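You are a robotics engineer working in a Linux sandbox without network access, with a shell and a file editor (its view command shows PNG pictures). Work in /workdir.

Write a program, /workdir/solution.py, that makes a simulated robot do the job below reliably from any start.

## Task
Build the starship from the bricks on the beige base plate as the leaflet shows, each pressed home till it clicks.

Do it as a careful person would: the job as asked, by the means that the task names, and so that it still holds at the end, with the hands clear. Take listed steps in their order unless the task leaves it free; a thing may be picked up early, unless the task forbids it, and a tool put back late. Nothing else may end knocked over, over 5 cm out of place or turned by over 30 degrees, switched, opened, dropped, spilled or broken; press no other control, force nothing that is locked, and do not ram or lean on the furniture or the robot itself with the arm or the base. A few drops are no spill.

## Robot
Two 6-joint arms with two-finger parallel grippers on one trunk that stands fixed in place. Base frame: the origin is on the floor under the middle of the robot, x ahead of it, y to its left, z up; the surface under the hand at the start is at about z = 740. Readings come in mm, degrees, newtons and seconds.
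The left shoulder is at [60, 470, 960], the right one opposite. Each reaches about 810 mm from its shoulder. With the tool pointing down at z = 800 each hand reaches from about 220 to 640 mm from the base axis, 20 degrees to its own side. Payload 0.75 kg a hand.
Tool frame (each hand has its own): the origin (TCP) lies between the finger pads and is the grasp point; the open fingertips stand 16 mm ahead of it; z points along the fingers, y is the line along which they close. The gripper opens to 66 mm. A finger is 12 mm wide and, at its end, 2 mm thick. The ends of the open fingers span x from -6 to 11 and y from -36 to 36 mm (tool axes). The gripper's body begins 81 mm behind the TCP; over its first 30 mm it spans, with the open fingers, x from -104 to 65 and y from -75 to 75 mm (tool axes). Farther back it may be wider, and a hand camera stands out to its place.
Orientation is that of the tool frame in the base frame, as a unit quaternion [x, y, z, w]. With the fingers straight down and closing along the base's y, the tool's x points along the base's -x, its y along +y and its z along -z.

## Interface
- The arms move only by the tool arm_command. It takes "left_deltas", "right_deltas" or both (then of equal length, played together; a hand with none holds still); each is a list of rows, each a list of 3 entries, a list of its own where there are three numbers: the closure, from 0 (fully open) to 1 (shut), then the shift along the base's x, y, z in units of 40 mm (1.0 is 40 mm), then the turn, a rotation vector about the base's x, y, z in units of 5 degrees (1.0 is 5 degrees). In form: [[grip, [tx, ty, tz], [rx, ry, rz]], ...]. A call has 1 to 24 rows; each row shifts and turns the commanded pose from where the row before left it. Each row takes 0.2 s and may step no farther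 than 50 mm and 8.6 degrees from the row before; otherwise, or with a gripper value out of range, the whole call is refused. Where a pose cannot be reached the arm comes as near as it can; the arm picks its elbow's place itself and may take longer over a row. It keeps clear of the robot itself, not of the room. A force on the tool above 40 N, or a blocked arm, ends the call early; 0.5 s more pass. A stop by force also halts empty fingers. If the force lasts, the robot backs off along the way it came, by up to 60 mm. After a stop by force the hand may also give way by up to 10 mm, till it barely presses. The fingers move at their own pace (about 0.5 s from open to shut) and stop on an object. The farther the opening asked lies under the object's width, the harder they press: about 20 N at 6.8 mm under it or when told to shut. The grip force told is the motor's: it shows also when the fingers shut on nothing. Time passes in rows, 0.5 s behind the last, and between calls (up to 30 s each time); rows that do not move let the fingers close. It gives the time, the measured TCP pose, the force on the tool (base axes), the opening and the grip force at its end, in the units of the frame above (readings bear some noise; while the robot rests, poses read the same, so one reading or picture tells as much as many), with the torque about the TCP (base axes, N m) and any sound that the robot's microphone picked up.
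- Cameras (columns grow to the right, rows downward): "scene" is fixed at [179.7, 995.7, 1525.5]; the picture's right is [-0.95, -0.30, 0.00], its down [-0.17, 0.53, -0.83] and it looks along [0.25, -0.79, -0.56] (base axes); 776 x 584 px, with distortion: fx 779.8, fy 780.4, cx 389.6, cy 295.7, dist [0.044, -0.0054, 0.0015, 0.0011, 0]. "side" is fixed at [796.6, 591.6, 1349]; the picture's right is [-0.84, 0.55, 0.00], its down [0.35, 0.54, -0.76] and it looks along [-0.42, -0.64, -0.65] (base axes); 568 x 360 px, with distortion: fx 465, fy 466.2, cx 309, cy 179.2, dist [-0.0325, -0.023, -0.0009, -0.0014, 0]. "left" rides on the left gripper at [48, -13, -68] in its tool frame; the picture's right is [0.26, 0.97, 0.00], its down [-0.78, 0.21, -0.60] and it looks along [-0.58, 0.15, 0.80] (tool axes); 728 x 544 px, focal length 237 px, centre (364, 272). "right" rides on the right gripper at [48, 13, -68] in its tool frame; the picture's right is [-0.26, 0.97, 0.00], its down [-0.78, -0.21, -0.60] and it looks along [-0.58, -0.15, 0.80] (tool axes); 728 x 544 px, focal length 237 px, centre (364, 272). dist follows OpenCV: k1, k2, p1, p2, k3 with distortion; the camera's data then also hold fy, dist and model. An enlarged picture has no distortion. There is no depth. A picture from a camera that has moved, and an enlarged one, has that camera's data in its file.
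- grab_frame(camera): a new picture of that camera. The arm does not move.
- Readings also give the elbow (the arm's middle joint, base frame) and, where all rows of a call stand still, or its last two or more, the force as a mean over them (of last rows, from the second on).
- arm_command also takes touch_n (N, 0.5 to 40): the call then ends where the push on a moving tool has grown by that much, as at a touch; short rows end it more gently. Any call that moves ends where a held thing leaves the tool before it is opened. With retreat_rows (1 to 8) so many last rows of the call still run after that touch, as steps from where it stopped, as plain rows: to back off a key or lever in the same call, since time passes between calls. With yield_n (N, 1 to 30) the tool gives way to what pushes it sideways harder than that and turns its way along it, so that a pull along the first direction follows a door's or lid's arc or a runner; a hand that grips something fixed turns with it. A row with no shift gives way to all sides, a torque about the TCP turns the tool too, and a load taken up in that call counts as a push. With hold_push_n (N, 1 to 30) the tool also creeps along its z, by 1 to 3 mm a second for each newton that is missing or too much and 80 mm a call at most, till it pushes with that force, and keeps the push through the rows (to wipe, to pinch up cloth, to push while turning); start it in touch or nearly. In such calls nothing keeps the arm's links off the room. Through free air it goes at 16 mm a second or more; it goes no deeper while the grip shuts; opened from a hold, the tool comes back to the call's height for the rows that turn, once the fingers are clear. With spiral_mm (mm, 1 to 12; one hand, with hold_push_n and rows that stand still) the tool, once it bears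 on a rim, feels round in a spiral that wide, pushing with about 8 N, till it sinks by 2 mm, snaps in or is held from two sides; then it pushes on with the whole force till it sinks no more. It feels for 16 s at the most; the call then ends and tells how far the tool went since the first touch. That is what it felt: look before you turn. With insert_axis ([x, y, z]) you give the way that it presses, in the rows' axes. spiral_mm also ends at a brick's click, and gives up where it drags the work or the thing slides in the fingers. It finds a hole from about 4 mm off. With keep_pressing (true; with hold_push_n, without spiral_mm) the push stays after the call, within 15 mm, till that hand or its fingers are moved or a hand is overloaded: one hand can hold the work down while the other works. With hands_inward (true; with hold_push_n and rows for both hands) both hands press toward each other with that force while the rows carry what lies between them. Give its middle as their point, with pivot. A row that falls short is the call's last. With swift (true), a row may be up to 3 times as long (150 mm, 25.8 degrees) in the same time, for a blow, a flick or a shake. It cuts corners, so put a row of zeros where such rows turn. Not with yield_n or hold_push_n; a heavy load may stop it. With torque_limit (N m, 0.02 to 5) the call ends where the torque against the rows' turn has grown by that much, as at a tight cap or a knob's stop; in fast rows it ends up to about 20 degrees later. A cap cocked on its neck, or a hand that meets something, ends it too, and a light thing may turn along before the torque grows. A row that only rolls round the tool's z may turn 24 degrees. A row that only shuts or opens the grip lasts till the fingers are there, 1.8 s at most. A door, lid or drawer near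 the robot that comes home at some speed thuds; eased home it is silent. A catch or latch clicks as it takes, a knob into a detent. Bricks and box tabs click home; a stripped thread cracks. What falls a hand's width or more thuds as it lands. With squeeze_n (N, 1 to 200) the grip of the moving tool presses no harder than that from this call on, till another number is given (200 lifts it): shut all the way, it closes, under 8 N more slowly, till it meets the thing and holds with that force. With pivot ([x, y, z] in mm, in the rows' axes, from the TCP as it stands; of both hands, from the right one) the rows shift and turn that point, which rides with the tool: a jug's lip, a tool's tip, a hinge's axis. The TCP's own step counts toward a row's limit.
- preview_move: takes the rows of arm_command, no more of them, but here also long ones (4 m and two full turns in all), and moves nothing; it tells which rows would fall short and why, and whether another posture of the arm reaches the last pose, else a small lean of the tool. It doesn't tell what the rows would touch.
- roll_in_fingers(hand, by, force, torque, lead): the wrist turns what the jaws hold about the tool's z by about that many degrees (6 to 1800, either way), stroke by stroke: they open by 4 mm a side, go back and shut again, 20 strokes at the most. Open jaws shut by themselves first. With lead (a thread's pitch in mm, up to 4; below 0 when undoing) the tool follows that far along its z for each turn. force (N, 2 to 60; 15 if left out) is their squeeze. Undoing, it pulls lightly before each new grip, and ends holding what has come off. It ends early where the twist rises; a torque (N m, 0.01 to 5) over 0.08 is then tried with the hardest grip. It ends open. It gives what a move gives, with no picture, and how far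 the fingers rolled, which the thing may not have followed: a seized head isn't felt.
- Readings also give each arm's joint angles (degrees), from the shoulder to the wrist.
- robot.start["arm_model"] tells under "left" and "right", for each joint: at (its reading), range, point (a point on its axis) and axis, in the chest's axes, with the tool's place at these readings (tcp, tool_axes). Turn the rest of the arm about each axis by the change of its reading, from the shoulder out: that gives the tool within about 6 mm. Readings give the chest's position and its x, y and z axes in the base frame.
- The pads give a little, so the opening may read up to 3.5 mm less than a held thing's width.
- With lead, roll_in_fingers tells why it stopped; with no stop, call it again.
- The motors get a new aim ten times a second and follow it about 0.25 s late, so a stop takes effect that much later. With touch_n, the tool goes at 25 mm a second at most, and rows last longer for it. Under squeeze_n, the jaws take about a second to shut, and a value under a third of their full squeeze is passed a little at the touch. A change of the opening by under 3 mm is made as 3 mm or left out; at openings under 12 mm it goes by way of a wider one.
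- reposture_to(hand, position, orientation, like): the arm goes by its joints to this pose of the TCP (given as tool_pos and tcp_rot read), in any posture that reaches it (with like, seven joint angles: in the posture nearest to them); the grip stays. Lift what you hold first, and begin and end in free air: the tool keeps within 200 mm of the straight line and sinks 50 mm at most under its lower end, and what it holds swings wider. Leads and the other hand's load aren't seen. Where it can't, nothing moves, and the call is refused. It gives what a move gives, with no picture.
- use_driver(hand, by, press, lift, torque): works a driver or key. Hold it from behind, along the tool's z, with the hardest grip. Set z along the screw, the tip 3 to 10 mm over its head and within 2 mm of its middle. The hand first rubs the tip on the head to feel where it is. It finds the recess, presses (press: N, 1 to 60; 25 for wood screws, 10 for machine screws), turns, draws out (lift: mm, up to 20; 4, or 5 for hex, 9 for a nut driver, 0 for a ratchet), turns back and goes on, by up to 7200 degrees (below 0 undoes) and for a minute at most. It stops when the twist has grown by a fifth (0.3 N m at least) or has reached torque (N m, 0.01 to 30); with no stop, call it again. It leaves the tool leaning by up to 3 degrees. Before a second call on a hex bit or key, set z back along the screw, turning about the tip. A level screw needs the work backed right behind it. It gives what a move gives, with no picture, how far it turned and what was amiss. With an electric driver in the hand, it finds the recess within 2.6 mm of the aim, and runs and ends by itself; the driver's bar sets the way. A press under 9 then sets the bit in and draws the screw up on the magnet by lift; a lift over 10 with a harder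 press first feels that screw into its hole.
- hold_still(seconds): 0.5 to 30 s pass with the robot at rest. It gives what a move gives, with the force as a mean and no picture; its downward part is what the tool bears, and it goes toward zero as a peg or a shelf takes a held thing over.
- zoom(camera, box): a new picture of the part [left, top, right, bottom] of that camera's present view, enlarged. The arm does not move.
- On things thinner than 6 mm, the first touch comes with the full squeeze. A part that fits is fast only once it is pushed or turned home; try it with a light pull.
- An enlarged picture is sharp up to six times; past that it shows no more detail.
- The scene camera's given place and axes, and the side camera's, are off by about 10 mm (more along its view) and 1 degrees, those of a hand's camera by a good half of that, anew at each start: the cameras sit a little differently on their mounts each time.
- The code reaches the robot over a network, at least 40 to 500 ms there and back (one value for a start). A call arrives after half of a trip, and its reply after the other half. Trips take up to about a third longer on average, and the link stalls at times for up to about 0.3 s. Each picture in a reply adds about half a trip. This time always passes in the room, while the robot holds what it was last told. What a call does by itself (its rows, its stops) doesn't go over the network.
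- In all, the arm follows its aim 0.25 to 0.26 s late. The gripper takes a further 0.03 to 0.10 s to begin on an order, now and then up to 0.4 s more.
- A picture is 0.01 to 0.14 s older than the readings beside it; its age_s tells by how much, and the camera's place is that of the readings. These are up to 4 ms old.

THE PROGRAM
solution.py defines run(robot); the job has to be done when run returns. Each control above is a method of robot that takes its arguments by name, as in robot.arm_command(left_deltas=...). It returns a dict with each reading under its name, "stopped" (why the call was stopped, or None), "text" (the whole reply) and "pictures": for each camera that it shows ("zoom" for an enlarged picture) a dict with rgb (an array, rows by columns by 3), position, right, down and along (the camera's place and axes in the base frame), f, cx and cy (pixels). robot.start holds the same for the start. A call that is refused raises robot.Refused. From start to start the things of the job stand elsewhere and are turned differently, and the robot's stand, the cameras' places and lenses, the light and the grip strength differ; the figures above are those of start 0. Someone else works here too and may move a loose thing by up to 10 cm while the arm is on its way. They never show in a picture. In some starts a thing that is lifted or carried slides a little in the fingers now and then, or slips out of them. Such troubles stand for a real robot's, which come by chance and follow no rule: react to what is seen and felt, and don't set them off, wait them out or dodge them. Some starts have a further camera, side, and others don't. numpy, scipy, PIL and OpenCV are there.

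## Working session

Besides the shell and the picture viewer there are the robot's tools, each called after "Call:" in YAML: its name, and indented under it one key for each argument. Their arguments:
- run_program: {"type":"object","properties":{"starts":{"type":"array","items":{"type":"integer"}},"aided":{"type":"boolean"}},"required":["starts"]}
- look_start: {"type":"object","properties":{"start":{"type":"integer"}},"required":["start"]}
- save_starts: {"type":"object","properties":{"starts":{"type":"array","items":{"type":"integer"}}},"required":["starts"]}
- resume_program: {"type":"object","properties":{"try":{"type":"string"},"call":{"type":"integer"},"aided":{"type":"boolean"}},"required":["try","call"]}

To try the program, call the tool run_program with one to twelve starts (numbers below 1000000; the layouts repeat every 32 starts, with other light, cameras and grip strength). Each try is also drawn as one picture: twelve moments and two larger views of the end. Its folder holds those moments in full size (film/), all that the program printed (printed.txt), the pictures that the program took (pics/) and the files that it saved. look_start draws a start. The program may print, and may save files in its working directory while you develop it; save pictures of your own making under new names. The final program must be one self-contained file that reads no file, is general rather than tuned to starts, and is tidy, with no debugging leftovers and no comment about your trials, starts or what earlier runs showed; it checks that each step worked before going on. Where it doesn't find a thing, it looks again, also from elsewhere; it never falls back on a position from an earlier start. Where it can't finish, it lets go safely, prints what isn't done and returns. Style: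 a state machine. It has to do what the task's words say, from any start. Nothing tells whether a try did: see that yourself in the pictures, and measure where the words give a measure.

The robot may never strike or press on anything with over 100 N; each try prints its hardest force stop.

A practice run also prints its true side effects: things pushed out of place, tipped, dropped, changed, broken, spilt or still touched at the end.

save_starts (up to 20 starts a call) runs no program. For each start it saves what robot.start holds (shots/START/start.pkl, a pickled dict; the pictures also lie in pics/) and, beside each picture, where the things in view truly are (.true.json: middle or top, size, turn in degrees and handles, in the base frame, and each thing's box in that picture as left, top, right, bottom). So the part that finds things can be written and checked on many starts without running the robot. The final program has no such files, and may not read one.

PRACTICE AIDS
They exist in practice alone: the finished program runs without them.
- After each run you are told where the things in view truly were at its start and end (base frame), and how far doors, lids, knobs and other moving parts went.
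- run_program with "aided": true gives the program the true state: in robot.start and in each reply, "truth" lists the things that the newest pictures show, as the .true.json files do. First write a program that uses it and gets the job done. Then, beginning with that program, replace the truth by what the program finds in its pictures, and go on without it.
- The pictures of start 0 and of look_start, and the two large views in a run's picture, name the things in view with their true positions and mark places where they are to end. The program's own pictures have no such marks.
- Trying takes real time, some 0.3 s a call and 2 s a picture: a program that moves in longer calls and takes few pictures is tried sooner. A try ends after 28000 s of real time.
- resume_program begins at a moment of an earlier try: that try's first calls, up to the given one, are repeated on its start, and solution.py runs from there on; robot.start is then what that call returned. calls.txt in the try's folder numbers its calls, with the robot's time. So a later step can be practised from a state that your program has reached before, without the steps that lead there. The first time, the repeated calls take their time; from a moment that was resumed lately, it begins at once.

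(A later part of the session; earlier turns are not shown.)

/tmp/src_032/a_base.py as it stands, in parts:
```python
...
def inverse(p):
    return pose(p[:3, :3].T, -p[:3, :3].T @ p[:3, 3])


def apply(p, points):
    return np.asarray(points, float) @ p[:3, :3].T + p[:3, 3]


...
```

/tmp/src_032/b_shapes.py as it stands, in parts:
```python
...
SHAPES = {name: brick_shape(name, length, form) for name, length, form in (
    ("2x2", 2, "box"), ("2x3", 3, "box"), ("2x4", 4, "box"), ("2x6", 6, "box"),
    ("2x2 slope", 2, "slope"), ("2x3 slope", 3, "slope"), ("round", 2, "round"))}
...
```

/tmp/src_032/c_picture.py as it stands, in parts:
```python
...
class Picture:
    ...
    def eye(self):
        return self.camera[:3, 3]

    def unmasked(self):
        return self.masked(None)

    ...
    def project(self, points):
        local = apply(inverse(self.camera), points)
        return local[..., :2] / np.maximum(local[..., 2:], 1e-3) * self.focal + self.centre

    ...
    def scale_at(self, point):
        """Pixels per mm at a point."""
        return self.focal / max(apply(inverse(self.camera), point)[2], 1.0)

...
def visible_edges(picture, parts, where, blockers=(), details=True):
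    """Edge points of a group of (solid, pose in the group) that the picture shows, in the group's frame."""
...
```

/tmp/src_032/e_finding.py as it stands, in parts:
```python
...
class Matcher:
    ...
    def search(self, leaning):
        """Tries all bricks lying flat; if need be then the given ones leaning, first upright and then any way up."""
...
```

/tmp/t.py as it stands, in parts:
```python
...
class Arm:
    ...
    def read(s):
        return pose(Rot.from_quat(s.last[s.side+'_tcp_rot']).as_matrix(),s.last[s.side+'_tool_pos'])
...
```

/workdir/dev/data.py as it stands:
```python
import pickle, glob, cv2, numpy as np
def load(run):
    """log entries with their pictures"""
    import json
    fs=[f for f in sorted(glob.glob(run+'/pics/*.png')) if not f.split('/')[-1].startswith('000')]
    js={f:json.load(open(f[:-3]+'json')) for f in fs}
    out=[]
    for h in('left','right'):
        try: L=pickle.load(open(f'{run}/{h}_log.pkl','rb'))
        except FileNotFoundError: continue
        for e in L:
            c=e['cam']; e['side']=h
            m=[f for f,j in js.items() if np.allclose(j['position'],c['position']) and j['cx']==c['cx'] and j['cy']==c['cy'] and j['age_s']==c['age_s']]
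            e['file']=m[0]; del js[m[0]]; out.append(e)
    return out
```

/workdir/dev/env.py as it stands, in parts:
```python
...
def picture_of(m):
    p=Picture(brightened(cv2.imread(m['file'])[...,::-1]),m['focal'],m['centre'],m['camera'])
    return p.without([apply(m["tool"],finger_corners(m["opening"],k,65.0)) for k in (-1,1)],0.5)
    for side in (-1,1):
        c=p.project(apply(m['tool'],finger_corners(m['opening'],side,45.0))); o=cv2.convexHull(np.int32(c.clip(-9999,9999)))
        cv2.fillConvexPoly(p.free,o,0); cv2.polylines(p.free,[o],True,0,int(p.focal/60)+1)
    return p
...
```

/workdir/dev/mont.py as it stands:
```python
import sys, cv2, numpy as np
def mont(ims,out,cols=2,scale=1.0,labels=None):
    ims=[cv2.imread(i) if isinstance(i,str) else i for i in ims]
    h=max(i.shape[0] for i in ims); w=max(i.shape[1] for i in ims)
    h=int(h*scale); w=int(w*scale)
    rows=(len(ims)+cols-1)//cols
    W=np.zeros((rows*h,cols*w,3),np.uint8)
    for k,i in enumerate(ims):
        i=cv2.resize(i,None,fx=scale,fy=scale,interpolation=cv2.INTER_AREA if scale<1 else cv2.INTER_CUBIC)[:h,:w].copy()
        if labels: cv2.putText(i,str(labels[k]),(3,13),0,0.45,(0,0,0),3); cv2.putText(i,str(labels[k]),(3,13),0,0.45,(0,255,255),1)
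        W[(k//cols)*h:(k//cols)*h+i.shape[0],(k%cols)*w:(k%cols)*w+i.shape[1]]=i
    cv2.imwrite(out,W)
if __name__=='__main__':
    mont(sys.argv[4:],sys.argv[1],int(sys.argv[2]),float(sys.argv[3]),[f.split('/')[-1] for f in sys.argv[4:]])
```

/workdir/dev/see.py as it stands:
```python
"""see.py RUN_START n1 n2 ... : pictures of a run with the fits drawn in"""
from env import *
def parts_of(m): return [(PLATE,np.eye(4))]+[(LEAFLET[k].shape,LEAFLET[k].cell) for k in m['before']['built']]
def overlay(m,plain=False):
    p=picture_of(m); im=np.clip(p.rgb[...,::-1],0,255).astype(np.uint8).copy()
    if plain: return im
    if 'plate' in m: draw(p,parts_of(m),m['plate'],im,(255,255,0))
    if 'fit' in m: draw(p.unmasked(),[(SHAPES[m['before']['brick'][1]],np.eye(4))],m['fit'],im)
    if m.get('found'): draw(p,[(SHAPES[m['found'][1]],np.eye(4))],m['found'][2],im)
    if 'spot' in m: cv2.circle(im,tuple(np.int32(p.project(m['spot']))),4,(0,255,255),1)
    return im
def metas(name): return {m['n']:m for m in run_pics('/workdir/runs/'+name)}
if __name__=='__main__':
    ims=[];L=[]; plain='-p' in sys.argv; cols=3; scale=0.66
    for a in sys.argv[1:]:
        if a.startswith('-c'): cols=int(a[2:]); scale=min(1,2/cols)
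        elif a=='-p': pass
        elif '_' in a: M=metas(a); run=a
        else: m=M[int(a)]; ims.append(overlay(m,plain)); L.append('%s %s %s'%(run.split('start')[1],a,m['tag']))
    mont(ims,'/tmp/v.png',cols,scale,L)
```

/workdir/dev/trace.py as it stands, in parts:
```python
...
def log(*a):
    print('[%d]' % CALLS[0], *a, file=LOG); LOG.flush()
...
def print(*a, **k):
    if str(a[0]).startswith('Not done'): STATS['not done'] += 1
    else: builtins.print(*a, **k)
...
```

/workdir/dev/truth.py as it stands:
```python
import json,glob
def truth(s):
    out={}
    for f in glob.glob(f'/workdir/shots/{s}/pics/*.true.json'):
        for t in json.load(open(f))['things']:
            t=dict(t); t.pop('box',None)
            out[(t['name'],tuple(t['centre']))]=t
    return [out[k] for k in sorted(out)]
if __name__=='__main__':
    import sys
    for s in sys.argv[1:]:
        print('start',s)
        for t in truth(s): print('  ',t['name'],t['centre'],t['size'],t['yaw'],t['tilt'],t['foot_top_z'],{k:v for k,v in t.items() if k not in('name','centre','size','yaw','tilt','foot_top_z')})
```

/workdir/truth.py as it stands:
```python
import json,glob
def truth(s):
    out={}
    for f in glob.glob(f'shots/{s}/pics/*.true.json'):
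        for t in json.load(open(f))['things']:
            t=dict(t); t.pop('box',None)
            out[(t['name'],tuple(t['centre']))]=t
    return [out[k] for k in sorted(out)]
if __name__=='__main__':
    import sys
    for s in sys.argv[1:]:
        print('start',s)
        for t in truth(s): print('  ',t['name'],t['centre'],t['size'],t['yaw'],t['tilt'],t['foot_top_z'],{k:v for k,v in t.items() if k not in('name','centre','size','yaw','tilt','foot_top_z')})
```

View /tmp/v.png

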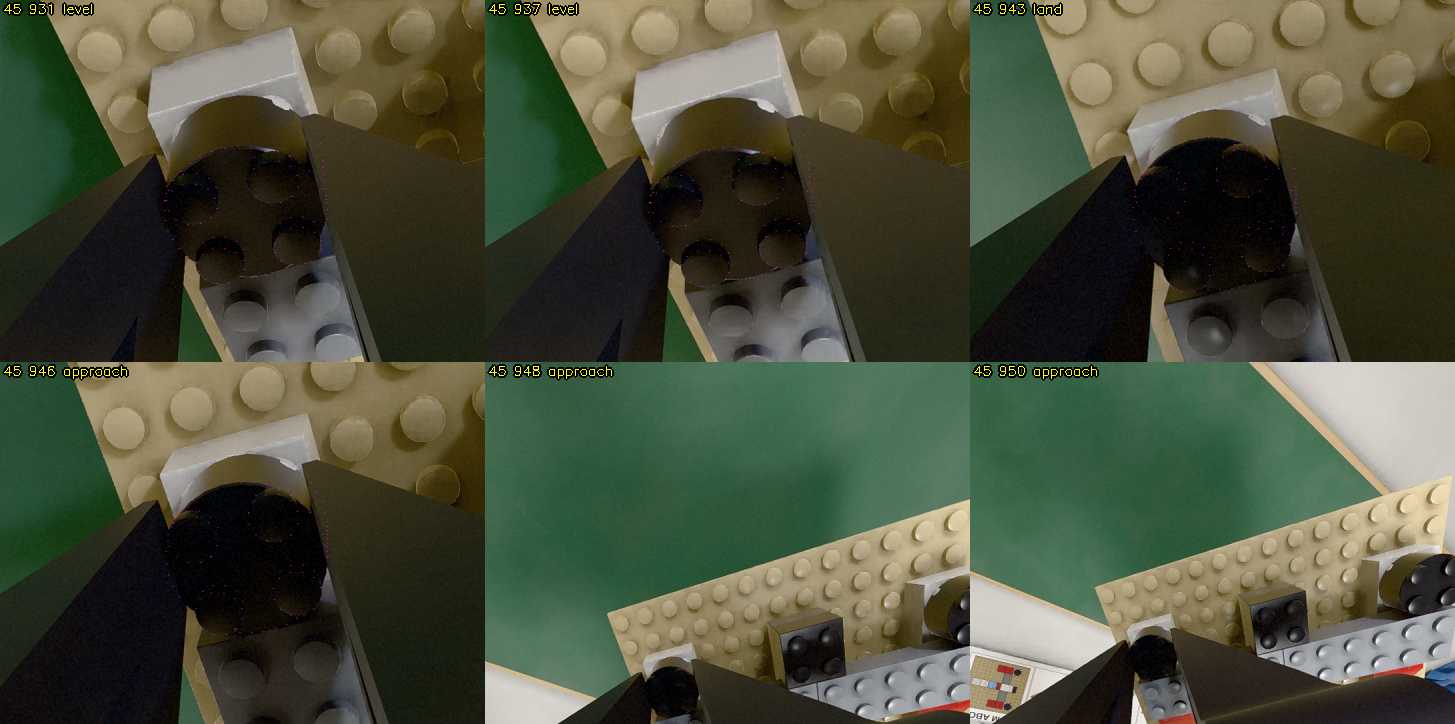

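```bash
cd /workdir; cat > /tmp/lv.py <<'E'
import re,glob,sys
for f in sorted(glob.glob('/workdir/runs/%s_start*/log.txt'%sys.argv[1])):
    L=open(f).read().split('\n'); cur=''
    for i,l in enumerate(L):
        if 'GRASP' in l: cur=' '.join(l.split()[3:7])
        if l.endswith('PRY'):
            print('==',f.split('/')[-2],cur)
            j=i-2; out=[]
            while j>0 and not re.search(r'\b(hook|land) +out',L[j]): j-=1
            for k in range(j,min(i+9,len(L))):
                if re.search(r' out \[|hold|HEARD|push (15|21)',L[k]): print('    ',L[k][:150])
E
python3 /tmp/lv.py 032 | head -230
```

```text
== 032_start0 grey 2x6 for 6
     [630]    hook     out [-0.08 -0.07] h 0.91 rot [ 9.3  7.5 -0.5]  b 0.90 pl 0.86 0.93 [-1.5  0.7  1.3 -0.3] Fz 1.4
     [633]    hold True 0.73 [ 0.   0.  -0.1 -0.5  1.4 -0.3] y -0.04 w 14.8 19.9
     [633]    level    out [-0.10 0.08] h 2.58 rot [-0.8 -1.8 -0.1] mid h 1.84 mis 0.69 b 0.73 pl 0.87 0.94 [-1.   1.8 -1.1  0.4] Fz -2.2
     [636]    level    out [-0.10 0.05] h 2.58 rot [-1.  -1.8 -0.1] mid h 1.83 mis 0.68 b 0.73 pl 0.87 0.94 [-1.1 -0.5  0.1 -0.2] Fz -1.4
     [639]    level    out [-0.13 0.05] h 2.38 rot [-1.  -1.5 -0.1] mid h 1.74 mis 0.66 b 0.73 pl 0.87 0.94 [-0.2 -0.1  0.6  0.2] Fz -2.2
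     [645]    land     out [3.48 4.91] h 23.18 rot [ 8.9  6.5 -0.4]  b 0.73 pl 0.88 0.94 [-0.3 -2.3 -0.8  0.1] Fz -2.2
     [649]    land     out [2.22 1.30] h 0.90 rot [8.9 7.1 0.3]  b 0.73 pl 0.86 0.95 [-0.8  1.3 -0.1 -0. ] Fz 5.4
     [652]    hook     out [-0.16 -0.16] h 0.40 rot [9.2 7.  0.1]  b 0.73 pl 0.87 0.95 [-0.6 -0.8  0.2 -0. ] Fz 5.9
== 032_start0 grey 2x6 for 6
     [652]    hook     out [-0.16 -0.16] h 0.40 rot [9.2 7.  0.1]  b 0.73 pl 0.87 0.95 [-0.6 -0.8  0.2 -0. ] Fz 5.9
     [655]    hold True 0.72 [-0.   0.  -0.1 -0.   1.4 -0. ] y -0.02 w 14.8 19.9
     [655]    level    out [-0.14 0.08] h 1.96 rot [-0.4 -1.3 -0.1] mid h 1.47 mis 0.49 b 0.72 pl 0.87 0.94 [-1.   1.3 -0.   0.2] Fz -2.0
     [658]    level    out [-0.12 0.00] h 1.95 rot [-0.6 -1.2 -0. ] mid h 1.47 mis 0.47 b 0.72 pl 0.88 0.94 [ 0.1 -0.5  0.2  0.2] Fz -1.8
     [661]    level    out [-0.12 -0.07] h 2.18 rot [-0.6 -1.3  0.1] mid h 1.63 mis 0.59 b 0.72 pl 0.86 0.94 [ 0.1 -0.1  0.1 -0.4] Fz -3.0
     [667]    land     out [2.46 -0.79] h 23.00 rot [-9.2  6.9  0.1]  b 0.72 pl 0.86 0.91 [-0.   1.6  0.2 -0.2] Fz -3.1
     [671]    land     out [2.22 1.45] h 0.75 rot [-9.   7.2  0.2]  b 0.72 pl 0.87 0.93 [-1.  -2.1 -0.2 -0.1] Fz 5.2
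     [674]    hook     out [-0.10 -0.10] h 0.74 rot [-9.5  7.1 -0.3]  b 0.72 pl 0.86 0.93 [-1.8 -0.1  0.   0.2] Fz 4.6
== 032_start21 red 2x2 slope for
     [487]    hook     out [-0.12 0.11] h 1.11 rot [ 9.   7.3 -0.2]  b 0.83 pl 0.78 0.79 [-1.3 -0.2 -0.2  0.3] Fz 4.9
     [490]    level    out [-0.12 0.11] h 1.47 rot [ 0.4 -0.8 -0.9] mid h 1.44 mis 0.18 b 0.83 pl 0.76 0.80 [ 3.2 -2.2  0.3  1. ] Fz 0.2
     [491]    push 15 F [2.2, -0.6, 10.4]
     [493]    press    out [-0.12 0.12] h 1.29 rot [ 0.4 -0.9 -0.5] mid h 1.25 mis 0.06 b 0.83 pl 0.76 0.80 [-0.1 -0.2  0.1 -0.5] Fz 10.4
     [494]    push 21 F [2.8, -1.8, 14.9]
     [496]    hold True 0.67 [ 0.8 -0.1 -1.4 -1.2  0.2 -1.3] y -0.14 w 14.8 33.1
     [496]    press    out [-0.80 -0.05] h 1.46 rot [ 1.7 -0.5  0.8] mid h 1.56 mis 0.59 b 0.67 pl 0.76 0.80 [-0.5  0.2 -0.1  0. ] Fz 14.9
     [503]    hold True 0.72 [-0.9  0.1  1.6  0.8  0.4  1. ] y 0.00 w 14.8 32.9
     [503]    land     out [3.31 -0.63] h 20.32 rot [ 8.2  7.4 -0.4]  b 0.72 pl 0.79 0.86 [-0.2  1.6 -0.5 -0.7] Fz -2.2
     [507]    land     out [3.35 0.57] h 2.01 rot [ 9.3  6.7 -0.3]  b 0.72 pl 0.78 0.79 [ 0.2 -0.4  0.4  0.1] Fz 11.0
== 032_start21 red 2x2 slope for
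     [552]    hook     out [-0.09 0.09] h 1.12 rot [8.8 6.9 0.2]  b 0.86 pl 0.73 0.84 [ 0.3 -1.   0.3 -0. ] Fz 6.4
     [555]    level    out [-0.06 0.09] h 1.04 rot [ 0.1 -0.5  0. ] mid h 1.01 mis 0.11 b 0.86 pl 0.73 0.84 [ 1.1 -1.3  0.2  0.1] Fz 7.6
     [556]    push 15 F [3.8, -2.7, 10.8]
     [558]    press    out [-0.10 0.13] h 0.34 rot [ 0.2 -0.4 -0.1] mid h 0.33 mis 0.47 b 0.86 pl 0.71 0.84 [ 0.1 -0.1  0.2 -0. ] Fz 10.8
     [559]    push 21 F [2.8, -1.3, 18.0]
     [561]    hold True 0.64 [ 1.  -0.1 -1.9  0.2  0.7 -0.4] y -0.12 w 14.8 32.9
     [561]    press    out [-1.17 0.17] h 2.11 rot [-0.   0.2  0.1] mid h 2.13 mis 0.63 b 0.64 pl 0.73 0.85 [-0.1 -0.  -0.4  0.1] Fz 18.0
     [564]      HEARD pop
     [568]    hold True 0.69 [-1.1  0.1  1.6  1.3 -1.2  0.1] y -0.03 w 14.8 33.2
     [568]    land     out [4.17 0.53] h 17.25 rot [7.8 5.8 0.1]  b 0.69 pl 0.72 0.84 [-0.8  1.2 -0.1 -0.3] Fz 0.9
== 032_start21 white 2x2 slope for
     [909]    hook     out [-0.11 -0.22] h 0.95 rot [-9.2  8.2  0.2]  b 0.93 pl 0.74 0.83 [-0.7 -1.5 -0.3 -0.3] Fz 3.5
     [912]    level    out [0.31 0.13] h 1.72 rot [ 0.3 -0.3  0.1] mid h 1.67 mis 0.60 b 0.93 pl 0.72 0.78 [ 1.5  0.7  0.1 -0.3] Fz 2.4
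     [915]    level    out [1.17 -0.16] h 2.16 rot [ 0.8 -0.7 -1.7] mid h 2.04 mis 1.43 b 0.93 pl 0.72 0.78 [-0.7 -0.8  0.2  1.7] Fz -0.9
     [921]    land     out [2.06 1.52] h 19.07 rot [ 9.2  7.  -0.1]  b 0.93 pl 0.78 0.82 [ 0.3  0.  -0.2  0.1] Fz 1.3
     [925]    land     out [2.22 1.14] h 0.94 rot [9.2 7.2 0.2]  b 0.93 pl 0.77 0.82 [ 0.2 -0.2 -0.1 -0. ] Fz 8.0
     [928]    hook     out [0.05 -0.01] h 0.98 rot [8.9 7.6 0.5]  b 0.93 pl 0.77 0.82 [-0.4  0.1  0.1 -0.1] Fz 3.7
== 032_start21 white 2x2 slope for
     [928]    hook     out [0.05 -0.01] h 0.98 rot [8.9 7.6 0.5]  b 0.93 pl 0.77 0.82 [-0.4  0.1  0.1 -0.1] Fz 3.7
     [931]    hold True 0.74 [ 0.5 -0.1 -0.6 -0.4  1.2 -0.2] y -0.17 w 14.8 33.2
     [931]    level    out [-0.03 0.19] h 2.12 rot [ 0.9  1.  -0.3] mid h 2.28 mis 0.46 b 0.74 pl 0.74 0.79 [ 2.  -1.6 -0.   0.2] Fz 1.0
     [934]    level    out [-0.02 0.13] h 2.20 rot [ 0.6  0.8 -1.2] mid h 2.32 mis 0.59 b 0.74 pl 0.73 0.78 [-1.3  0.3  0.2  1.4] Fz 0.0
     [937]    level    out [0.44 1.14] h 3.07 rot [ 0.5  0.7 -0.3] mid h 3.17 mis 1.45 b 0.74 pl 0.73 0.80 [-1.2  0.1 -0.   0.3] Fz -0.9
     [943]    land     out [3.98 1.07] h 20.26 rot [ 9.2  6.7 -0.1]  b 0.74 pl 0.77 0.83 [ 0.2  0.4 -0.3 -0.1] Fz -1.9
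     [947]    land     out [3.46 0.71] h 1.59 rot [ 9.4  6.6 -0.2]  b 0.74 pl 0.78 0.82 [ 0.  -0.4  0.1  0. ] Fz 5.3
     [950]    hook     out [0.22 1.23] h 1.64 rot [9.1 7.3 0.3]  b 0.74 pl 0.77 0.81 [-0.1  0.1  0.  -0. ] Fz 2.7
== 032_start21 white 2x2 slope for
     [994]    hook     out [-0.09 0.08] h 1.20 rot [9.2 7.4 0. ]  b 0.69 pl 0.77 0.81 [-0.8 -1.2  0.   0.2] Fz 3.9
     [997]    level    out [0.11 0.33] h 1.73 rot [ 0.6 -0.2 -0.5] mid h 1.76 mis 0.46 b 0.69 pl 0.73 0.80 [ 1.5 -2.3 -0.1  0.3] Fz 1.2
     [1000]    level    out [0.06 0.42] h 1.77 rot [ 0.6 -0.5 -1. ] mid h 1.79 mis 0.48 b 0.69 pl 0.72 0.80 [-1.9 -0.5  0.3  1.3] Fz 0.6
     [1003]    hold True 0.80 [ 0.3 -0.  -0.3 -1.   0.6 -0.4] y -0.11 w 14.8 32.8
     [1003]    level    out [0.70 2.29] h 3.18 rot [ 1.2  0.2 -0.4] mid h 3.30 mis 2.44 b 0.80 pl 0.73 0.78 [-1.3 -1.8 -0.1  0.4] Fz 0.1
== 032_start33 white 2x2 slope for
     [794]    hook     out [0.15 0.06] h 0.80 rot [-8.8  7.4  0.4]  b 0.85 pl 0.74 0.82 [-2.3 -0.5  0.1 -0.4] Fz 4.1
     [797]    level    out [0.16 0.15] h 0.92 rot [-0.4  0.2  0.4] mid h 0.97 mis 0.20 b 0.85 pl 0.72 0.79 [ 0.3 -1.7 -0.2 -0.1] Fz 3.4
     [798]    push 15 F [6.5, -7.8, 12.8]
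     [800]    hold True 0.79 [ 0.4 -0.1 -0.8  0.2 -0.4 -0.1] y -0.10 w 14.4 32.4
     [800]    press    out [-0.52 0.05] h 1.39 rot [-1.1  0.3  0.5] mid h 1.50 mis 0.08 b 0.79 pl 0.72 0.80 [-0.8  0.7 -0.1  0.1] Fz 12.8
     [807]    hold True 0.89 [-0.6  0.   0.6  1.5 -1.7  0.1] y -0.09 w 14.4 33.4
     [807]    land     out [17.38 -11.80] h 18.30 rot [-10.5   5.6  -0.9]  b 0.89 pl 0.79 0.84 [-13.5  13.2   0.3   1. ] Fz -2.4
     [811]    land     out [2.37 0.13] h 1.63 rot [-9.3  6.9 -0.2]  b 0.89 pl 0.74 0.81 [0.5 0.4 0.  0.1] Fz 2.5
== 032_start41 red 2x2 slope for
     [368]    hook     out [-0.10 -0.03] h 0.87 rot [-9.7  8.2 -0.6]  b 0.96 pl 0.83 0.93 [-0.8 -1.4 -0.   0.2] Fz 3.2
     [371]    level    out [-0.06 0.09] h 1.06 rot [ 0.2 -0.4  0.2] mid h 1.00 mis 0.08 b 0.96 pl 0.82 0.91 [ 3.2  1.7  0.6 -0.1] Fz 0.1
     [372]    push 15 F [0.3, 1.2, 10.5]
     [374]    press    out [-0.06 0.09] h 1.04 rot [ 0.4 -0.4  0.3] mid h 0.97 mis 0.09 b 0.96 pl 0.81 0.91 [ 0.1  0.1 -0.3  0. ] Fz 10.5
     [375]    push 21 F [2.5, 2.1, 17.3]
     [377]    hold True 0.85 [ 1.2  0.1 -1.9  0.9 -0.2  0.7] y 0.19 w 14.7 28.1
     [377]    press    out [-1.16 0.06] h 2.10 rot [-0.5 -0.5 -0.5] mid h 2.09 mis 0.58 b 0.85 pl 0.83 0.92 [-0.2  0.1 -0.3  0.1] Fz 17.3
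     [379]      HEARD click
     [380]      HEARD pop
     [384]    hold True 0.94 [-1.4 -0.2  2.1 -1.  -0.2 -0.6] y -0.02 w 14.7 28.6
== 032_start41 black 2x2 for 7
     [752]    land     out [0.33 0.01] h 0.63 rot [-8.8 -6.7 -0.4]  b 0.93 pl 0.82 0.88 [-1.3  1.3 -0.3  0.2] Fz 4.9
     [755]    level    out [0.40 0.12] h 1.22 rot [ 0.2 -0.4 -0. ] mid h 1.24 mis 0.26 b 0.93 pl 0.85 0.91 [-2.8  1.3 -0.2 -0.2] Fz 3.9
     [756]    push 15 F [-2.1, -0.9, 12.0]
     [758]    press    out [0.44 0.11] h 1.25 rot [ 0.2 -0.4  0.1] mid h 1.27 mis 0.27 b 0.93 pl 0.85 0.91 [ 0.  -0.  -0.2 -0. ] Fz 12.0
     [759]    push 21 F [-0.7, 0.3, 18.2]
     [761]    press    out [0.44 0.10] h 1.24 rot [ 0.2 -0.4  0.1] mid h 1.26 mis 0.28 b 0.93 pl 0.85 0.91 [-0.   0.  -0.2  0. ] Fz 18.2
     [765]    verify   out [1.46 -0.21] h 2.04 rot [ 0.1 -0.5 -0.2] mid h 2.08 mis 1.08 b 0.93 pl 0.83 0.86 [-0.5 -0.6  0.8  0.1] Fz -3.3
     [777]    verify   out [1.56 -0.05] h 2.03 rot [ 0.8 -1.1 -1.9] mid h 2.05 mis 1.33 b 0.93 pl 0.81 0.84 [ 0.1  0.  -0.2  0.1] Fz -1.6
     [790]    verify   out [1.51 -0.01] h 2.10 rot [ 1. -1. -2.] mid h 2.09 mis 1.29 b 0.93 pl 0.80 0.82 [-0.6  0.5  0.1  0. ] Fz -1.9
     [811]    hold True 0.91 [ 0.6 -0.   1.  -0.3 -0.7  0.8] y -0.02 w 14.7 28.9
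     [814]    approach out [2.82 -2.33] h 26.39 rot [ 9.1 -6.9 -0.3]  b 0.91 pl 0.85 0.91 [0.8 3.8 0.5 0.3] Fz 2.3
== 032_start43 dark grey 2x4 for
     [151]    hook     out [-0.38 0.59] h 0.49 rot [ 8.4 -8.9  0.5]  b 0.82 pl 0.83 0.97 [-1.8  0.4  0.1  0.1] Fz 7.1
     [154]    hold True 0.82 [ 0.  0.  0. -0. -0.  0.] y 0.04 w 14.6 32.8
     [154]    level    out [-0.25 0.66] h 1.46 rot [-0.  -0.4 -0.3] mid h 1.54 mis 0.95 b 0.82 pl 0.78 0.73 [-2.4 -0.3 -0.1  0.1] Fz 6.9
     [157]    hold True 0.82 [ 0.  0.  0. -0. -0.  0.] y 0.04 w 14.6 33.2
     [157]    level    out [-0.48 0.88] h 1.32 rot [-0.3 -0.5  0.6] mid h 1.41 mis 1.01 b 0.82 pl 0.78 0.73 [-0.8 -0.  -0.1 -0. ] Fz 9.0
     [160]    hold True 0.74 [ 0.1  0.  -0.3 -0.6  0.9 -0.2] y 0.09 w 14.6 33.5
     [160]    level    out [-0.43 0.42] h 1.59 rot [ 0.2  0.3 -0.2] mid h 1.53 mis 0.88 b 0.74 pl 0.79 0.73 [-0.1 -0.1 -0.1  0. ] Fz 9.3
     [166]    hold True 0.74 [ 0.  0.  0.  0. -0. -0.] y 0.09 w 14.6 32.9
     [166]    land     out [-0.65 1.74] h 19.83 rot [-9.2 -6.8 -0.1]  b 0.74 pl 0.83 0.95 [ 2.1 -1.7  0.6  0.2] Fz -3.3
     [170]    hold True 0.74 [ 0.  0.  0.  0. -0. -0.] y 0.09 w 14.6 32.8
     [170]    land     out [-0.02 1.35] h 0.81 rot [-9.  -7.3  0.1]  b 0.74 pl 0.82 0.97 [ 0.2 -0.1 -0.4  0. ] Fz 7.5
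== 032_start43 white 2x2 slope for
     [833]    hook     out [-0.18 -0.16] h 0.71 rot [-8.8  8.7 -0.9]  b 0.94 pl 0.79 0.85 [-1.9  0.5 -0.1  0.2] Fz 2.8
     [836]    hold True 0.83 [ 0.5  0.3 -0.9 -2.2 -0.  -0.6] y 0.40 w 14.6 32.5
     [836]    level    out [-0.68 0.52] h 2.36 rot [ 1.9 -0.6  0.6] mid h 2.15 mis 0.34 b 0.83 pl 0.76 0.79 [ 2.3 -0.6  0.4  0.2] Fz -2.2
     [839]    hold True 0.83 [ 0.  0.  0.  0. -0. -0.] y 0.40 w 14.6 33.4
     [839]    level    out [-0.67 0.51] h 2.41 rot [ 2.  -0.2  0.7] mid h 2.22 mis 0.33 b 0.83 pl 0.77 0.80 [-0.5 -1.7  0.3 -0.5] Fz -1.4
     [842]    hold True 0.83 [ 0.  0.  0.  0. -0. -0.] y 0.40 w 14.6 32.7
     [842]    level    out [-0.67 0.51] h 2.44 rot [ 2.  -0.3  0.6] mid h 2.24 mis 0.33 b 0.83 pl 0.76 0.80 [-1.2  0.4 -0.3 -0.7] Fz -2.0
     [848]    hold True 0.92 [-0.5 -0.3  0.6  1.8 -0.7  0.7] y 0.09 w 14.6 32.7
     [848]    land     out [6.01 0.30] h 19.00 rot [-10.8   6.   -0.9]  b 0.92 pl 0.80 0.86 [-2.1  1.4 -0.3  0.3] Fz 1.3
     [852]    hold True 0.92 [ 0.  0.  0. -0.  0. -0.] y 0.09 w 14.6 32.5
     [852]    land     out [2.18 0.71] h 1.04 rot [-9.2  7.1 -0. ]  b 0.92 pl 0.80 0.85 [ 0.   0.1 -0.1  0. ] Fz 4.3
== 032_start43 blue 2x2 slope for
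     [1064]    hook     out [-0.03 -0.06] h 0.90 rot [-9.4  7.4 -0.1]  b 0.95 pl 0.75 0.82 [-0.5 -1.5 -0.2 -0.3] Fz 5.7
     [1067]    hold True 0.84 [ 0.5  0.3 -1.  -1.7 -0.3 -0.5] y 0.41 w 14.6 33.0
     [1067]    level    out [-0.91 0.50] h 2.09 rot [ 1.  -1.1  0.9] mid h 1.91 mis 0.30 b 0.84 pl 0.73 0.77 [ 1.6 -0.7  0.3  0. ] Fz -1.8
     [1070]    hold True 0.84 [ 0.  0.  0. -0.  0. -0.] y 0.41 w 14.6 32.9
     [1070]    level    out [-0.89 0.50] h 2.14 rot [ 1.3 -0.8  0.9] mid h 1.96 mis 0.32 b 0.84 pl 0.73 0.77 [-1.  -0.9  0.4 -0.5] Fz -2.6
     [1073]    hold True 0.84 [ 0.  0.  0. -0.  0. -0.] y 0.41 w 14.6 33.2
     [1073]    level    out [-0.89 0.49] h 2.12 rot [ 1.4 -0.8  0.9] mid h 1.94 mis 0.31 b 0.84 pl 0.73 0.78 [ 0.9 -0.2  0.9 -1. ] Fz -2.1
     [1074]    push 15 F [0.7, -0.6, 11.4]
     [1076]    hold True 0.84 [ 0.  0.  0. -0.  0. -0.] y 0.41 w 14.6 32.8
     [1076]    press    out [-0.92 0.50] h 2.05 rot [ 1.1 -0.6  0.9] mid h 1.91 mis 0.30 b 0.84 pl 0.73 0.77 [-2.3  0.4 -1.4 -0. ] Fz 11.4
     [1083]    hold True 0.95 [-0.7 -0.4  1.1  1.7 -0.7  0.5] y 0.02 w 14.6 32.6
     [1083]    land     out [8.13 3.71] h 18.69 rot [ 7.4  6.4 -2.2]  b 0.95 pl 0.77 0.82 [-4.8 -0.6 -0.   1. ] Fz 0.9
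     [1087]    hold True 0.95 [ 0.  0.  0.  0. -0.  0.] y 0.02 w 14.6 32.7
     [1087]    land     out [3.34 2.09] h 1.72 rot [ 9.2  6.4 -0.3]  b 0.95 pl 0.75 0.80 [ 0.7  0.  -0.2  0. ] Fz 11.4
== 032_start44 white 2x3 slope for
     [249]    hook     out [0.16 0.77] h 0.55 rot [8.6 7.8 0.7]  b 0.65 pl 0.74 0.88 [-0.8  0.1 -0.  -0. ] Fz 3.6
     [252]    hold True 0.73 [ 0.1 -0.  -0.2 -0.  -0.9  0. ] y 0.06 w 14.6 32.5
     [252]    level    out [0.10 0.83] h 1.85 rot [ 0.2 -1.  -0.4] mid h 1.70 mis 1.15 b 0.73 pl 0.71 0.86 [ 1.4 -2.   0.1  0.1] Fz 3.7
     [255]    level    out [1.34 0.35] h 2.01 rot [-0.2 -1.3  0.5] mid h 1.78 mis 2.01 b 0.73 pl 0.72 0.87 [-0.7  0.5 -0.1 -0. ] Fz 9.2
     [261]    land     out [1.42 4.82] h 14.16 rot [ 9.8  7.4 -0.5]  b 0.73 pl 0.09 0.13 [0. 0. 0. 0.] LOST Fz -2.6
     [264]    hold True 0.79 [ 0.1  0.1 -0.4 -0.2  0.3  0.2] y 0.13 w 14.6 33.1
== 032_start44 white 2x3 slope for
     [324]    hook     out [0.73 0.25] h 0.73 rot [10.7  6.4 -0. ]  b 0.75 pl 0.75 0.90 [-0.5  0.1 -0.  -0. ] Fz 9.6
     [327]    level    out [0.91 -0.13] h 1.76 rot [ 0.6 -0.8 -0.7] mid h 1.68 mis 1.38 b 0.75 pl 0.73 0.87 [ 0.5 -1.6  0.   0.5] Fz 11.1
     [330]    hold True 0.72 [ 0.1  0.  -0.3  0.3  0.8 -0. ] y 0.10 w 14.6 32.6
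     [330]    level    out [1.09 -1.22] h 1.84 rot [ 0.5 -0.3 -0.1] mid h 1.83 mis 1.94 b 0.72 pl 0.73 0.87 [ 0.  -0.1 -0.2  0. ] Fz 11.5
== 032_start44 white 2x3 slope for
     [372]    hook     out [0.94 -0.06] h 1.05 rot [9.6 5.6 0.3]  b 0.80 pl 0.74 0.88 [ 0.5 -0.8  0.1  0.1] Fz 8.2
     [375]    hold True 0.73 [-0.1 -0.   0.2 -0.5 -0.9 -0.4] y 0.09 w 14.6 33.1
     [375]    level    out [1.16 -0.05] h 2.35 rot [ 0.8 -2.2 -0.1] mid h 2.07 mis 2.05 b 0.73 pl 0.71 0.85 [ 1.1 -1.5 -0.2  0.1] Fz 5.9
     [381]    land     out [1.15 4.94] h 16.86 rot [ 8.5  6.9 -0.4]  b 0.73 pl 0.73 0.89 [ 0.2 -1.9  0.3  0.1] Fz 1.1
     [385]    land     out [1.65 1.12] h 0.91 rot [ 9.4  6.6 -0.2]  b 0.73 pl 0.75 0.88 [ 0.7 -0.8 -0.4  0.1] Fz 10.1
     [388]    hook     out [1.64 1.09] h 0.90 rot [ 9.5  6.5 -0.2]  b 0.73 pl 0.74 0.89 [-0.4  0.2  0.  -0.1] Fz 5.5
== 032_start44 red 2x2 slope for
     [579]    land     out [0.28 -0.05] h 0.63 rot [ 8.8  7.  -0.1]  b 0.82 pl 0.69 0.71 [-0.2  1.1  0.1  0. ] Fz 3.5
     [582]    level    out [1.03 0.90] h 1.50 rot [-0.1 -0.   0.5] mid h 1.49 mis 1.76 b 0.82 pl 0.68 0.67 [-1.7 -2.2 -0.3 -0.8] Fz 2.2
     [588]    land     out [6.05 -2.11] h 22.28 rot [ 8.5  6.8 -0.3]  b 0.82 pl 0.71 0.75 [-3.4  3.4  0.2  0.3] Fz 0.3
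     [592]    land     out [0.35 0.93] h 0.66 rot [8.6 7.1 0.1]  b 0.82 pl 0.68 0.71 [0.2 0.2 0.3 0. ] Fz 2.7
     [595]    hook     out [0.24 -0.13] h 0.46 rot [ 8.6  7.  -0.4]  b 0.82 pl 0.67 0.72 [-2.1 -2.  -0.3  0.6] Fz 1.8
== 032_start44 red 2x2 slope for
     [595]    hook     out [0.24 -0.13] h 0.46 rot [ 8.6  7.  -0.4]  b 0.82 pl 0.67 0.72 [-2.1 -2.  -0.3  0.6] Fz 1.8
     [598]    level    out [1.14 0.71] h 1.38 rot [ 0.5 -0.3  0.3] mid h 1.39 mis 1.67 b 0.82 pl 0.67 0.65 [-1.7 -2.  -0.4 -0.8] Fz 1.6
     [601]    level    out [1.57 0.98] h 1.46 rot [ 0.  -0.5  0.5] mid h 1.43 mis 2.21 b 0.82 pl 0.67 0.66 [ 0.6 -0.9 -0.1 -0.1] Fz 2.9
     [607]    land     out [4.74 0.15] h 21.73 rot [ 8.6  7.  -0.5]  b 0.82 pl 0.70 0.74 [-2.2  1.9  0.3  0.6] Fz 0.6
     [611]    land     out [1.37 1.13] h 0.48 rot [ 8.9  7.  -0.2]  b 0.82 pl 0.68 0.72 [ 0.2  0.9 -0.  -0. ] Fz 6.8
     [614]    hold True 0.74 [ 0.5  0.2 -1.   0.3 -0.6  0.1] y 0.31 w 14.6 33.0
== 032_start44 red 2x2 slope for
     [614]    hook     out [-0.32 -0.24] h 1.34 rot [ 8.4  6.6 -0.4]  b 0.74 pl 0.68 0.73 [-1.   0.5  0.3  0.2] Fz 6.3
     [617]    level    out [0.26 0.63] h 2.13 rot [ 0.3 -0.4  0.2] mid h 2.13 mis 1.51 b 0.74 pl 0.68 0.68 [ 0.3 -2.  -0.5 -0.2] Fz 3.6
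     [620]    level    out [0.90 0.96] h 2.26 rot [-0.3 -0.4  0.2] mid h 2.20 mis 2.29 b 0.74 pl 0.68 0.69 [ 0.5 -0.8  0.  -0. ] Fz 6.3
     [626]    hold True 0.76 [-0.8 -0.4  1.2  1.1  0.2  0.5] y -0.05 w 14.6 33.3
     [626]    land     out [4.83 0.89] h 19.12 rot [ 8.1  7.3 -0.8]  b 0.76 pl 0.69 0.73 [-0.   1.2  0.4 -0.1] Fz 0.8
     [630]    land     out [1.67 1.47] h 0.30 rot [ 9.   6.8 -0.1]  b 0.76 pl 0.67 0.71 [-0.1  0.2 -0.1 -0. ] Fz 6.7
== 032_start44 red 2x2 slope for
     [633]    hook     out [0.48 0.05] h 0.19 rot [9.1 6.6 0. ]  b 0.76 pl 0.66 0.70 [-1.6 -2.2 -0.1  0.2] Fz 2.9
     [636]    level    out [0.71 0.37] h 0.67 rot [ 3.3 -0.3 -0.9] mid h 0.93 mis 0.78 b 0.76 pl 0.64 0.62 [ 0.  -1.6  0.8  0.5] Fz 5.1
     [639]    hold True 0.71 [ 0.7  0.1 -0.8 -0.7  0.8 -0.1] y 0.10 w 14.8 33.3
     [639]    level    out [0.10 -0.04] h 1.40 rot [1.2 0.2 0.6] mid h 1.51 mis 0.50 b 0.71 pl 0.67 0.65 [ 0.5 -1.9 -0.8 -0.4] Fz 6.1
     [642]    level    out [0.25 -0.14] h 1.29 rot [1.1 0.3 1. ] mid h 1.41 mis 0.51 b 0.71 pl 0.66 0.65 [-0.3  0.2  0.1 -1.2] Fz 7.4
     [648]    hold True 0.66 [-2.5 -0.9  4.7  0.2  2.8 -2. ] y -0.78 w 14.8 33.2
     [648]    land     out [4.82 2.70] h 15.03 rot [8.3 9.6 3.1]  b 0.66 pl 0.69 0.73 [ 1.2 -0.6  0.2 -0.7] Fz 0.9
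     [652]    hold True 0.60 [ 1.6  0.3 -2.7  2.4  0.7  1.1] y -0.47 w 14.8 33.2
     [652]    land     out [-0.10 1.60] h 6.10 rot [ 7.1  7.4 -1.4]  b 0.60 pl 0.67 0.69 [ 1.6 -1.8  0.1  0. ] Fz 9.2
== 032_start45 red 2x2 slope for
     [444]    hook     out [0.13 -0.08] h 0.66 rot [-8.8  7.5 -0.4]  b 0.84 pl 0.82 0.86 [-0.7 -0.7 -0.1  0.1] Fz 6.0
     [447]    level    out [0.18 -0.04] h 0.82 rot [-0.3 -0.3  0.2] mid h 0.83 mis 0.10 b 0.84 pl 0.80 0.83 [ 1.4 -1.6  0.3 -0. ] Fz -0.6
     [448]    push 15 F [-1.9, -1.2, 11.3]
     [450]    hold True 0.72 [ 1.3  0.2 -2.4  0.1 -0.1  0.4] y 0.22 w 14.6 33.1
     [450]    press    out [-1.31 0.12] h 2.13 rot [-0.4 -0.4 -0.2] mid h 2.13 mis 0.66 b 0.72 pl 0.79 0.83 [-0.6  0.3  0.  -0.1] Fz 11.3
     [453]      HEARD click, pop
     [457]    hold True 0.86 [-1.3 -0.2  2.3  0.4  0.2 -0.1] y 0.03 w 14.6 33.2
     [457]    land     out [6.30 -0.59] h 18.27 rot [-9.3  6.9 -0.2]  b 0.86 pl 0.81 0.86 [-0.8  1.5 -0.4  0.4] Fz -2.0
== 032_start45 black round for 9
     [928]    hook     out [-0.31 -0.70] h -0.16 rot [11.2 -7.2 -0.3]  b 0.59 pl 0.75 0.82 [ 0.9  1.9 -0.1 -0.2] Fz 6.1
     [931]    hold True 0.60 [ 0.9  0.4 -1.4 -1.4 -0.6 -1. ] y 0.26 w 14.6 32.7
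     [931]    level    out [0.27 0.69] h 1.33 rot [1.2 0.9 0.9] mid h 1.36 mis 0.46 b 0.60 pl 0.77 0.85 [-0.5 -1.1 -0.3  0.4] Fz 3.5
     [934]    level    out [0.25 0.69] h 1.22 rot [1.2 0.6 1.1] mid h 1.27 mis 0.51 b 0.60 pl 0.75 0.84 [-1.9 -1.7 -0.  -1.2] Fz 5.9
     [937]    level    out [0.32 0.69] h 1.09 rot [1.1 0.9 0.6] mid h 1.10 mis 0.68 b 0.60 pl 0.76 0.85 [ 1.3  0.4  0.3 -0.5] Fz 4.2
     [943]    hold True 0.58 [ -1.4  -0.2   0.3   0.7 -15.8   0.8] y 0.02 w 14.6 33.5
     [943]    land     out [-0.57 0.48] h 18.68 rot [24.6 -8.6  0.3]  b 0.58 pl 0.13 0.17 [0. 0. 0. 0.] LOST Fz -1.8
== 032_start54 red 2x2 slope for
     [936]    hook     out [-0.07 -0.08] h 1.07 rot [8.9 7.1 0.3]  b 0.90 pl 0.78 0.82 [-0.3 -0.9 -0.1 -0.2] Fz 2.8
     [939]    level    out [-0.09 -0.02] h 1.19 rot [ 0.6 -0.5 -0.3] mid h 1.20 mis 0.06 b 0.90 pl 0.72 0.80 [ 1.5 -2.  -0.2  0.1] Fz 3.7
     [940]    push 15 F [6.9, 6.2, 12.6]
     [942]    press    out [-0.11 0.00] h 0.26 rot [ 0.8 -0.7 -0.4] mid h 0.26 mis 0.51 b 0.90 pl 0.71 0.79 [-0.   0.   0.2  0.1] Fz 12.6
     [943]    push 21 F [-0.9, 0.0, 19.0]
     [945]    press    out [-0.10 -0.02] h 0.20 rot [ 0.9 -0.7 -0.4] mid h 0.22 mis 0.53 b 0.90 pl 0.72 0.80 [-0.   0.1 -0.1  0. ] Fz 19.0
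     [949]    verify   out [0.04 -0.14] h 0.41 rot [ 0.4 -0.8  0.2] mid h 0.38 mis 0.26 b 0.90 pl 0.75 0.84 [-0.2 -0.4  0.  -0. ] Fz -3.3
     [961]    verify   out [0.18 -0.15] h 0.09 rot [-0.  -1.   0.2] mid h 0.00 mis 0.28 b 0.90 pl 0.73 0.82 [-1.2  1.2  0.3 -0.6] Fz -0.3
     [974]    verify   out [-0.01 -0.15] h 0.38 rot [ 0.  -0.9  0. ] mid h 0.30 mis 0.31 b 0.90 pl 0.74 0.82 [-0.4  1.1 -0.2 -0.4] Fz -1.0
     [987]      HEARD pop
     [991]    hold True 0.89 [-1.2  0.  -0.4  0.  -0.5 -0. ] y 0.03 w 14.4 33.3
== 032_start58 dark grey 2x4 for
     [220]    hook     out [0.76 0.76] h 0.60 rot [-9.2  7.6 -0.4]  b 0.87 pl 0.83 0.94 [ 0.1 -0.  -0.1 -0. ] Fz 8.7
     [223]    level    out [0.86 0.93] h 1.93 rot [-0.5 -0.5  0.2] mid h 1.87 mis 1.65 b 0.87 pl 0.83 0.97 [ 1.1 -1.6  0.2 -0.2] Fz 7.3
     [229]    land     out [7.21 -1.81] h 21.72 rot [-8.9  7.   0. ]  b 0.87 pl 0.82 0.93 [-1.7  4.   0.   0.1] Fz -1.1
     [233]    land     out [2.72 1.40] h 1.71 rot [-9.2  6.8  0.2]  b 0.87 pl 0.82 0.90 [ 0.6 -0.8 -0.3 -0. ] Fz 8.7
     [236]    hook     out [1.71 1.20] h 0.64 rot [-9.  7.  0.]  b 0.87 pl 0.83 0.94 [-0.4  0.8  0.3  0.2] Fz 1.5
```

```bash
cd /workdir/dev; cat > hold1.py <<'E'
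from env import *
from see import metas
ims=[];L=[]
for run,a,b in (('032_start45',447,450),('032_start41',374,377),('032_start43',833,836),('032_start21',558,561)):
    M=metas(run)
    for n,ref in ((a,a),(b,a),(b,b)):
        m=M[n]; p=picture_of(m); im=np.clip(p.rgb[...,::-1],0,255).astype(np.uint8).copy()
        held=inverse(M[ref]['tool'])@M[ref]['fit']
        sh=SHAPES[m['before']['brick'][1]]
        w=m['tool']@held
        c=np.int32(p.project(w[:3,3])); r=int(p.scale_at(w[:3,3])*14)
        big=cv2.resize(im,None,fx=2,fy=2,interpolation=cv2.INTER_CUBIC)
        pts,*_=visible_edges(p.unmasked(),[(sh,np.eye(4))],w)
        for q in p.project(apply(w,pts)): cv2.circle(big,tuple(np.int32(2*q+0.5)),1,(0,255,0),-1)
        big=np.pad(big,((400,400),(400,400),(0,0)))
        ims.append(cv2.resize(big[400+2*(c[1]-r):400+2*(c[1]+r),400+2*(c[0]-r):400+2*(c[0]+r)],(480,480))); L.append('%s %d hold of %d'%(run[-2:],n,ref))
mont(ims,'/tmp/v.png',3,1,L)
E
python3 hold1.py
```

```text
(no output)
```

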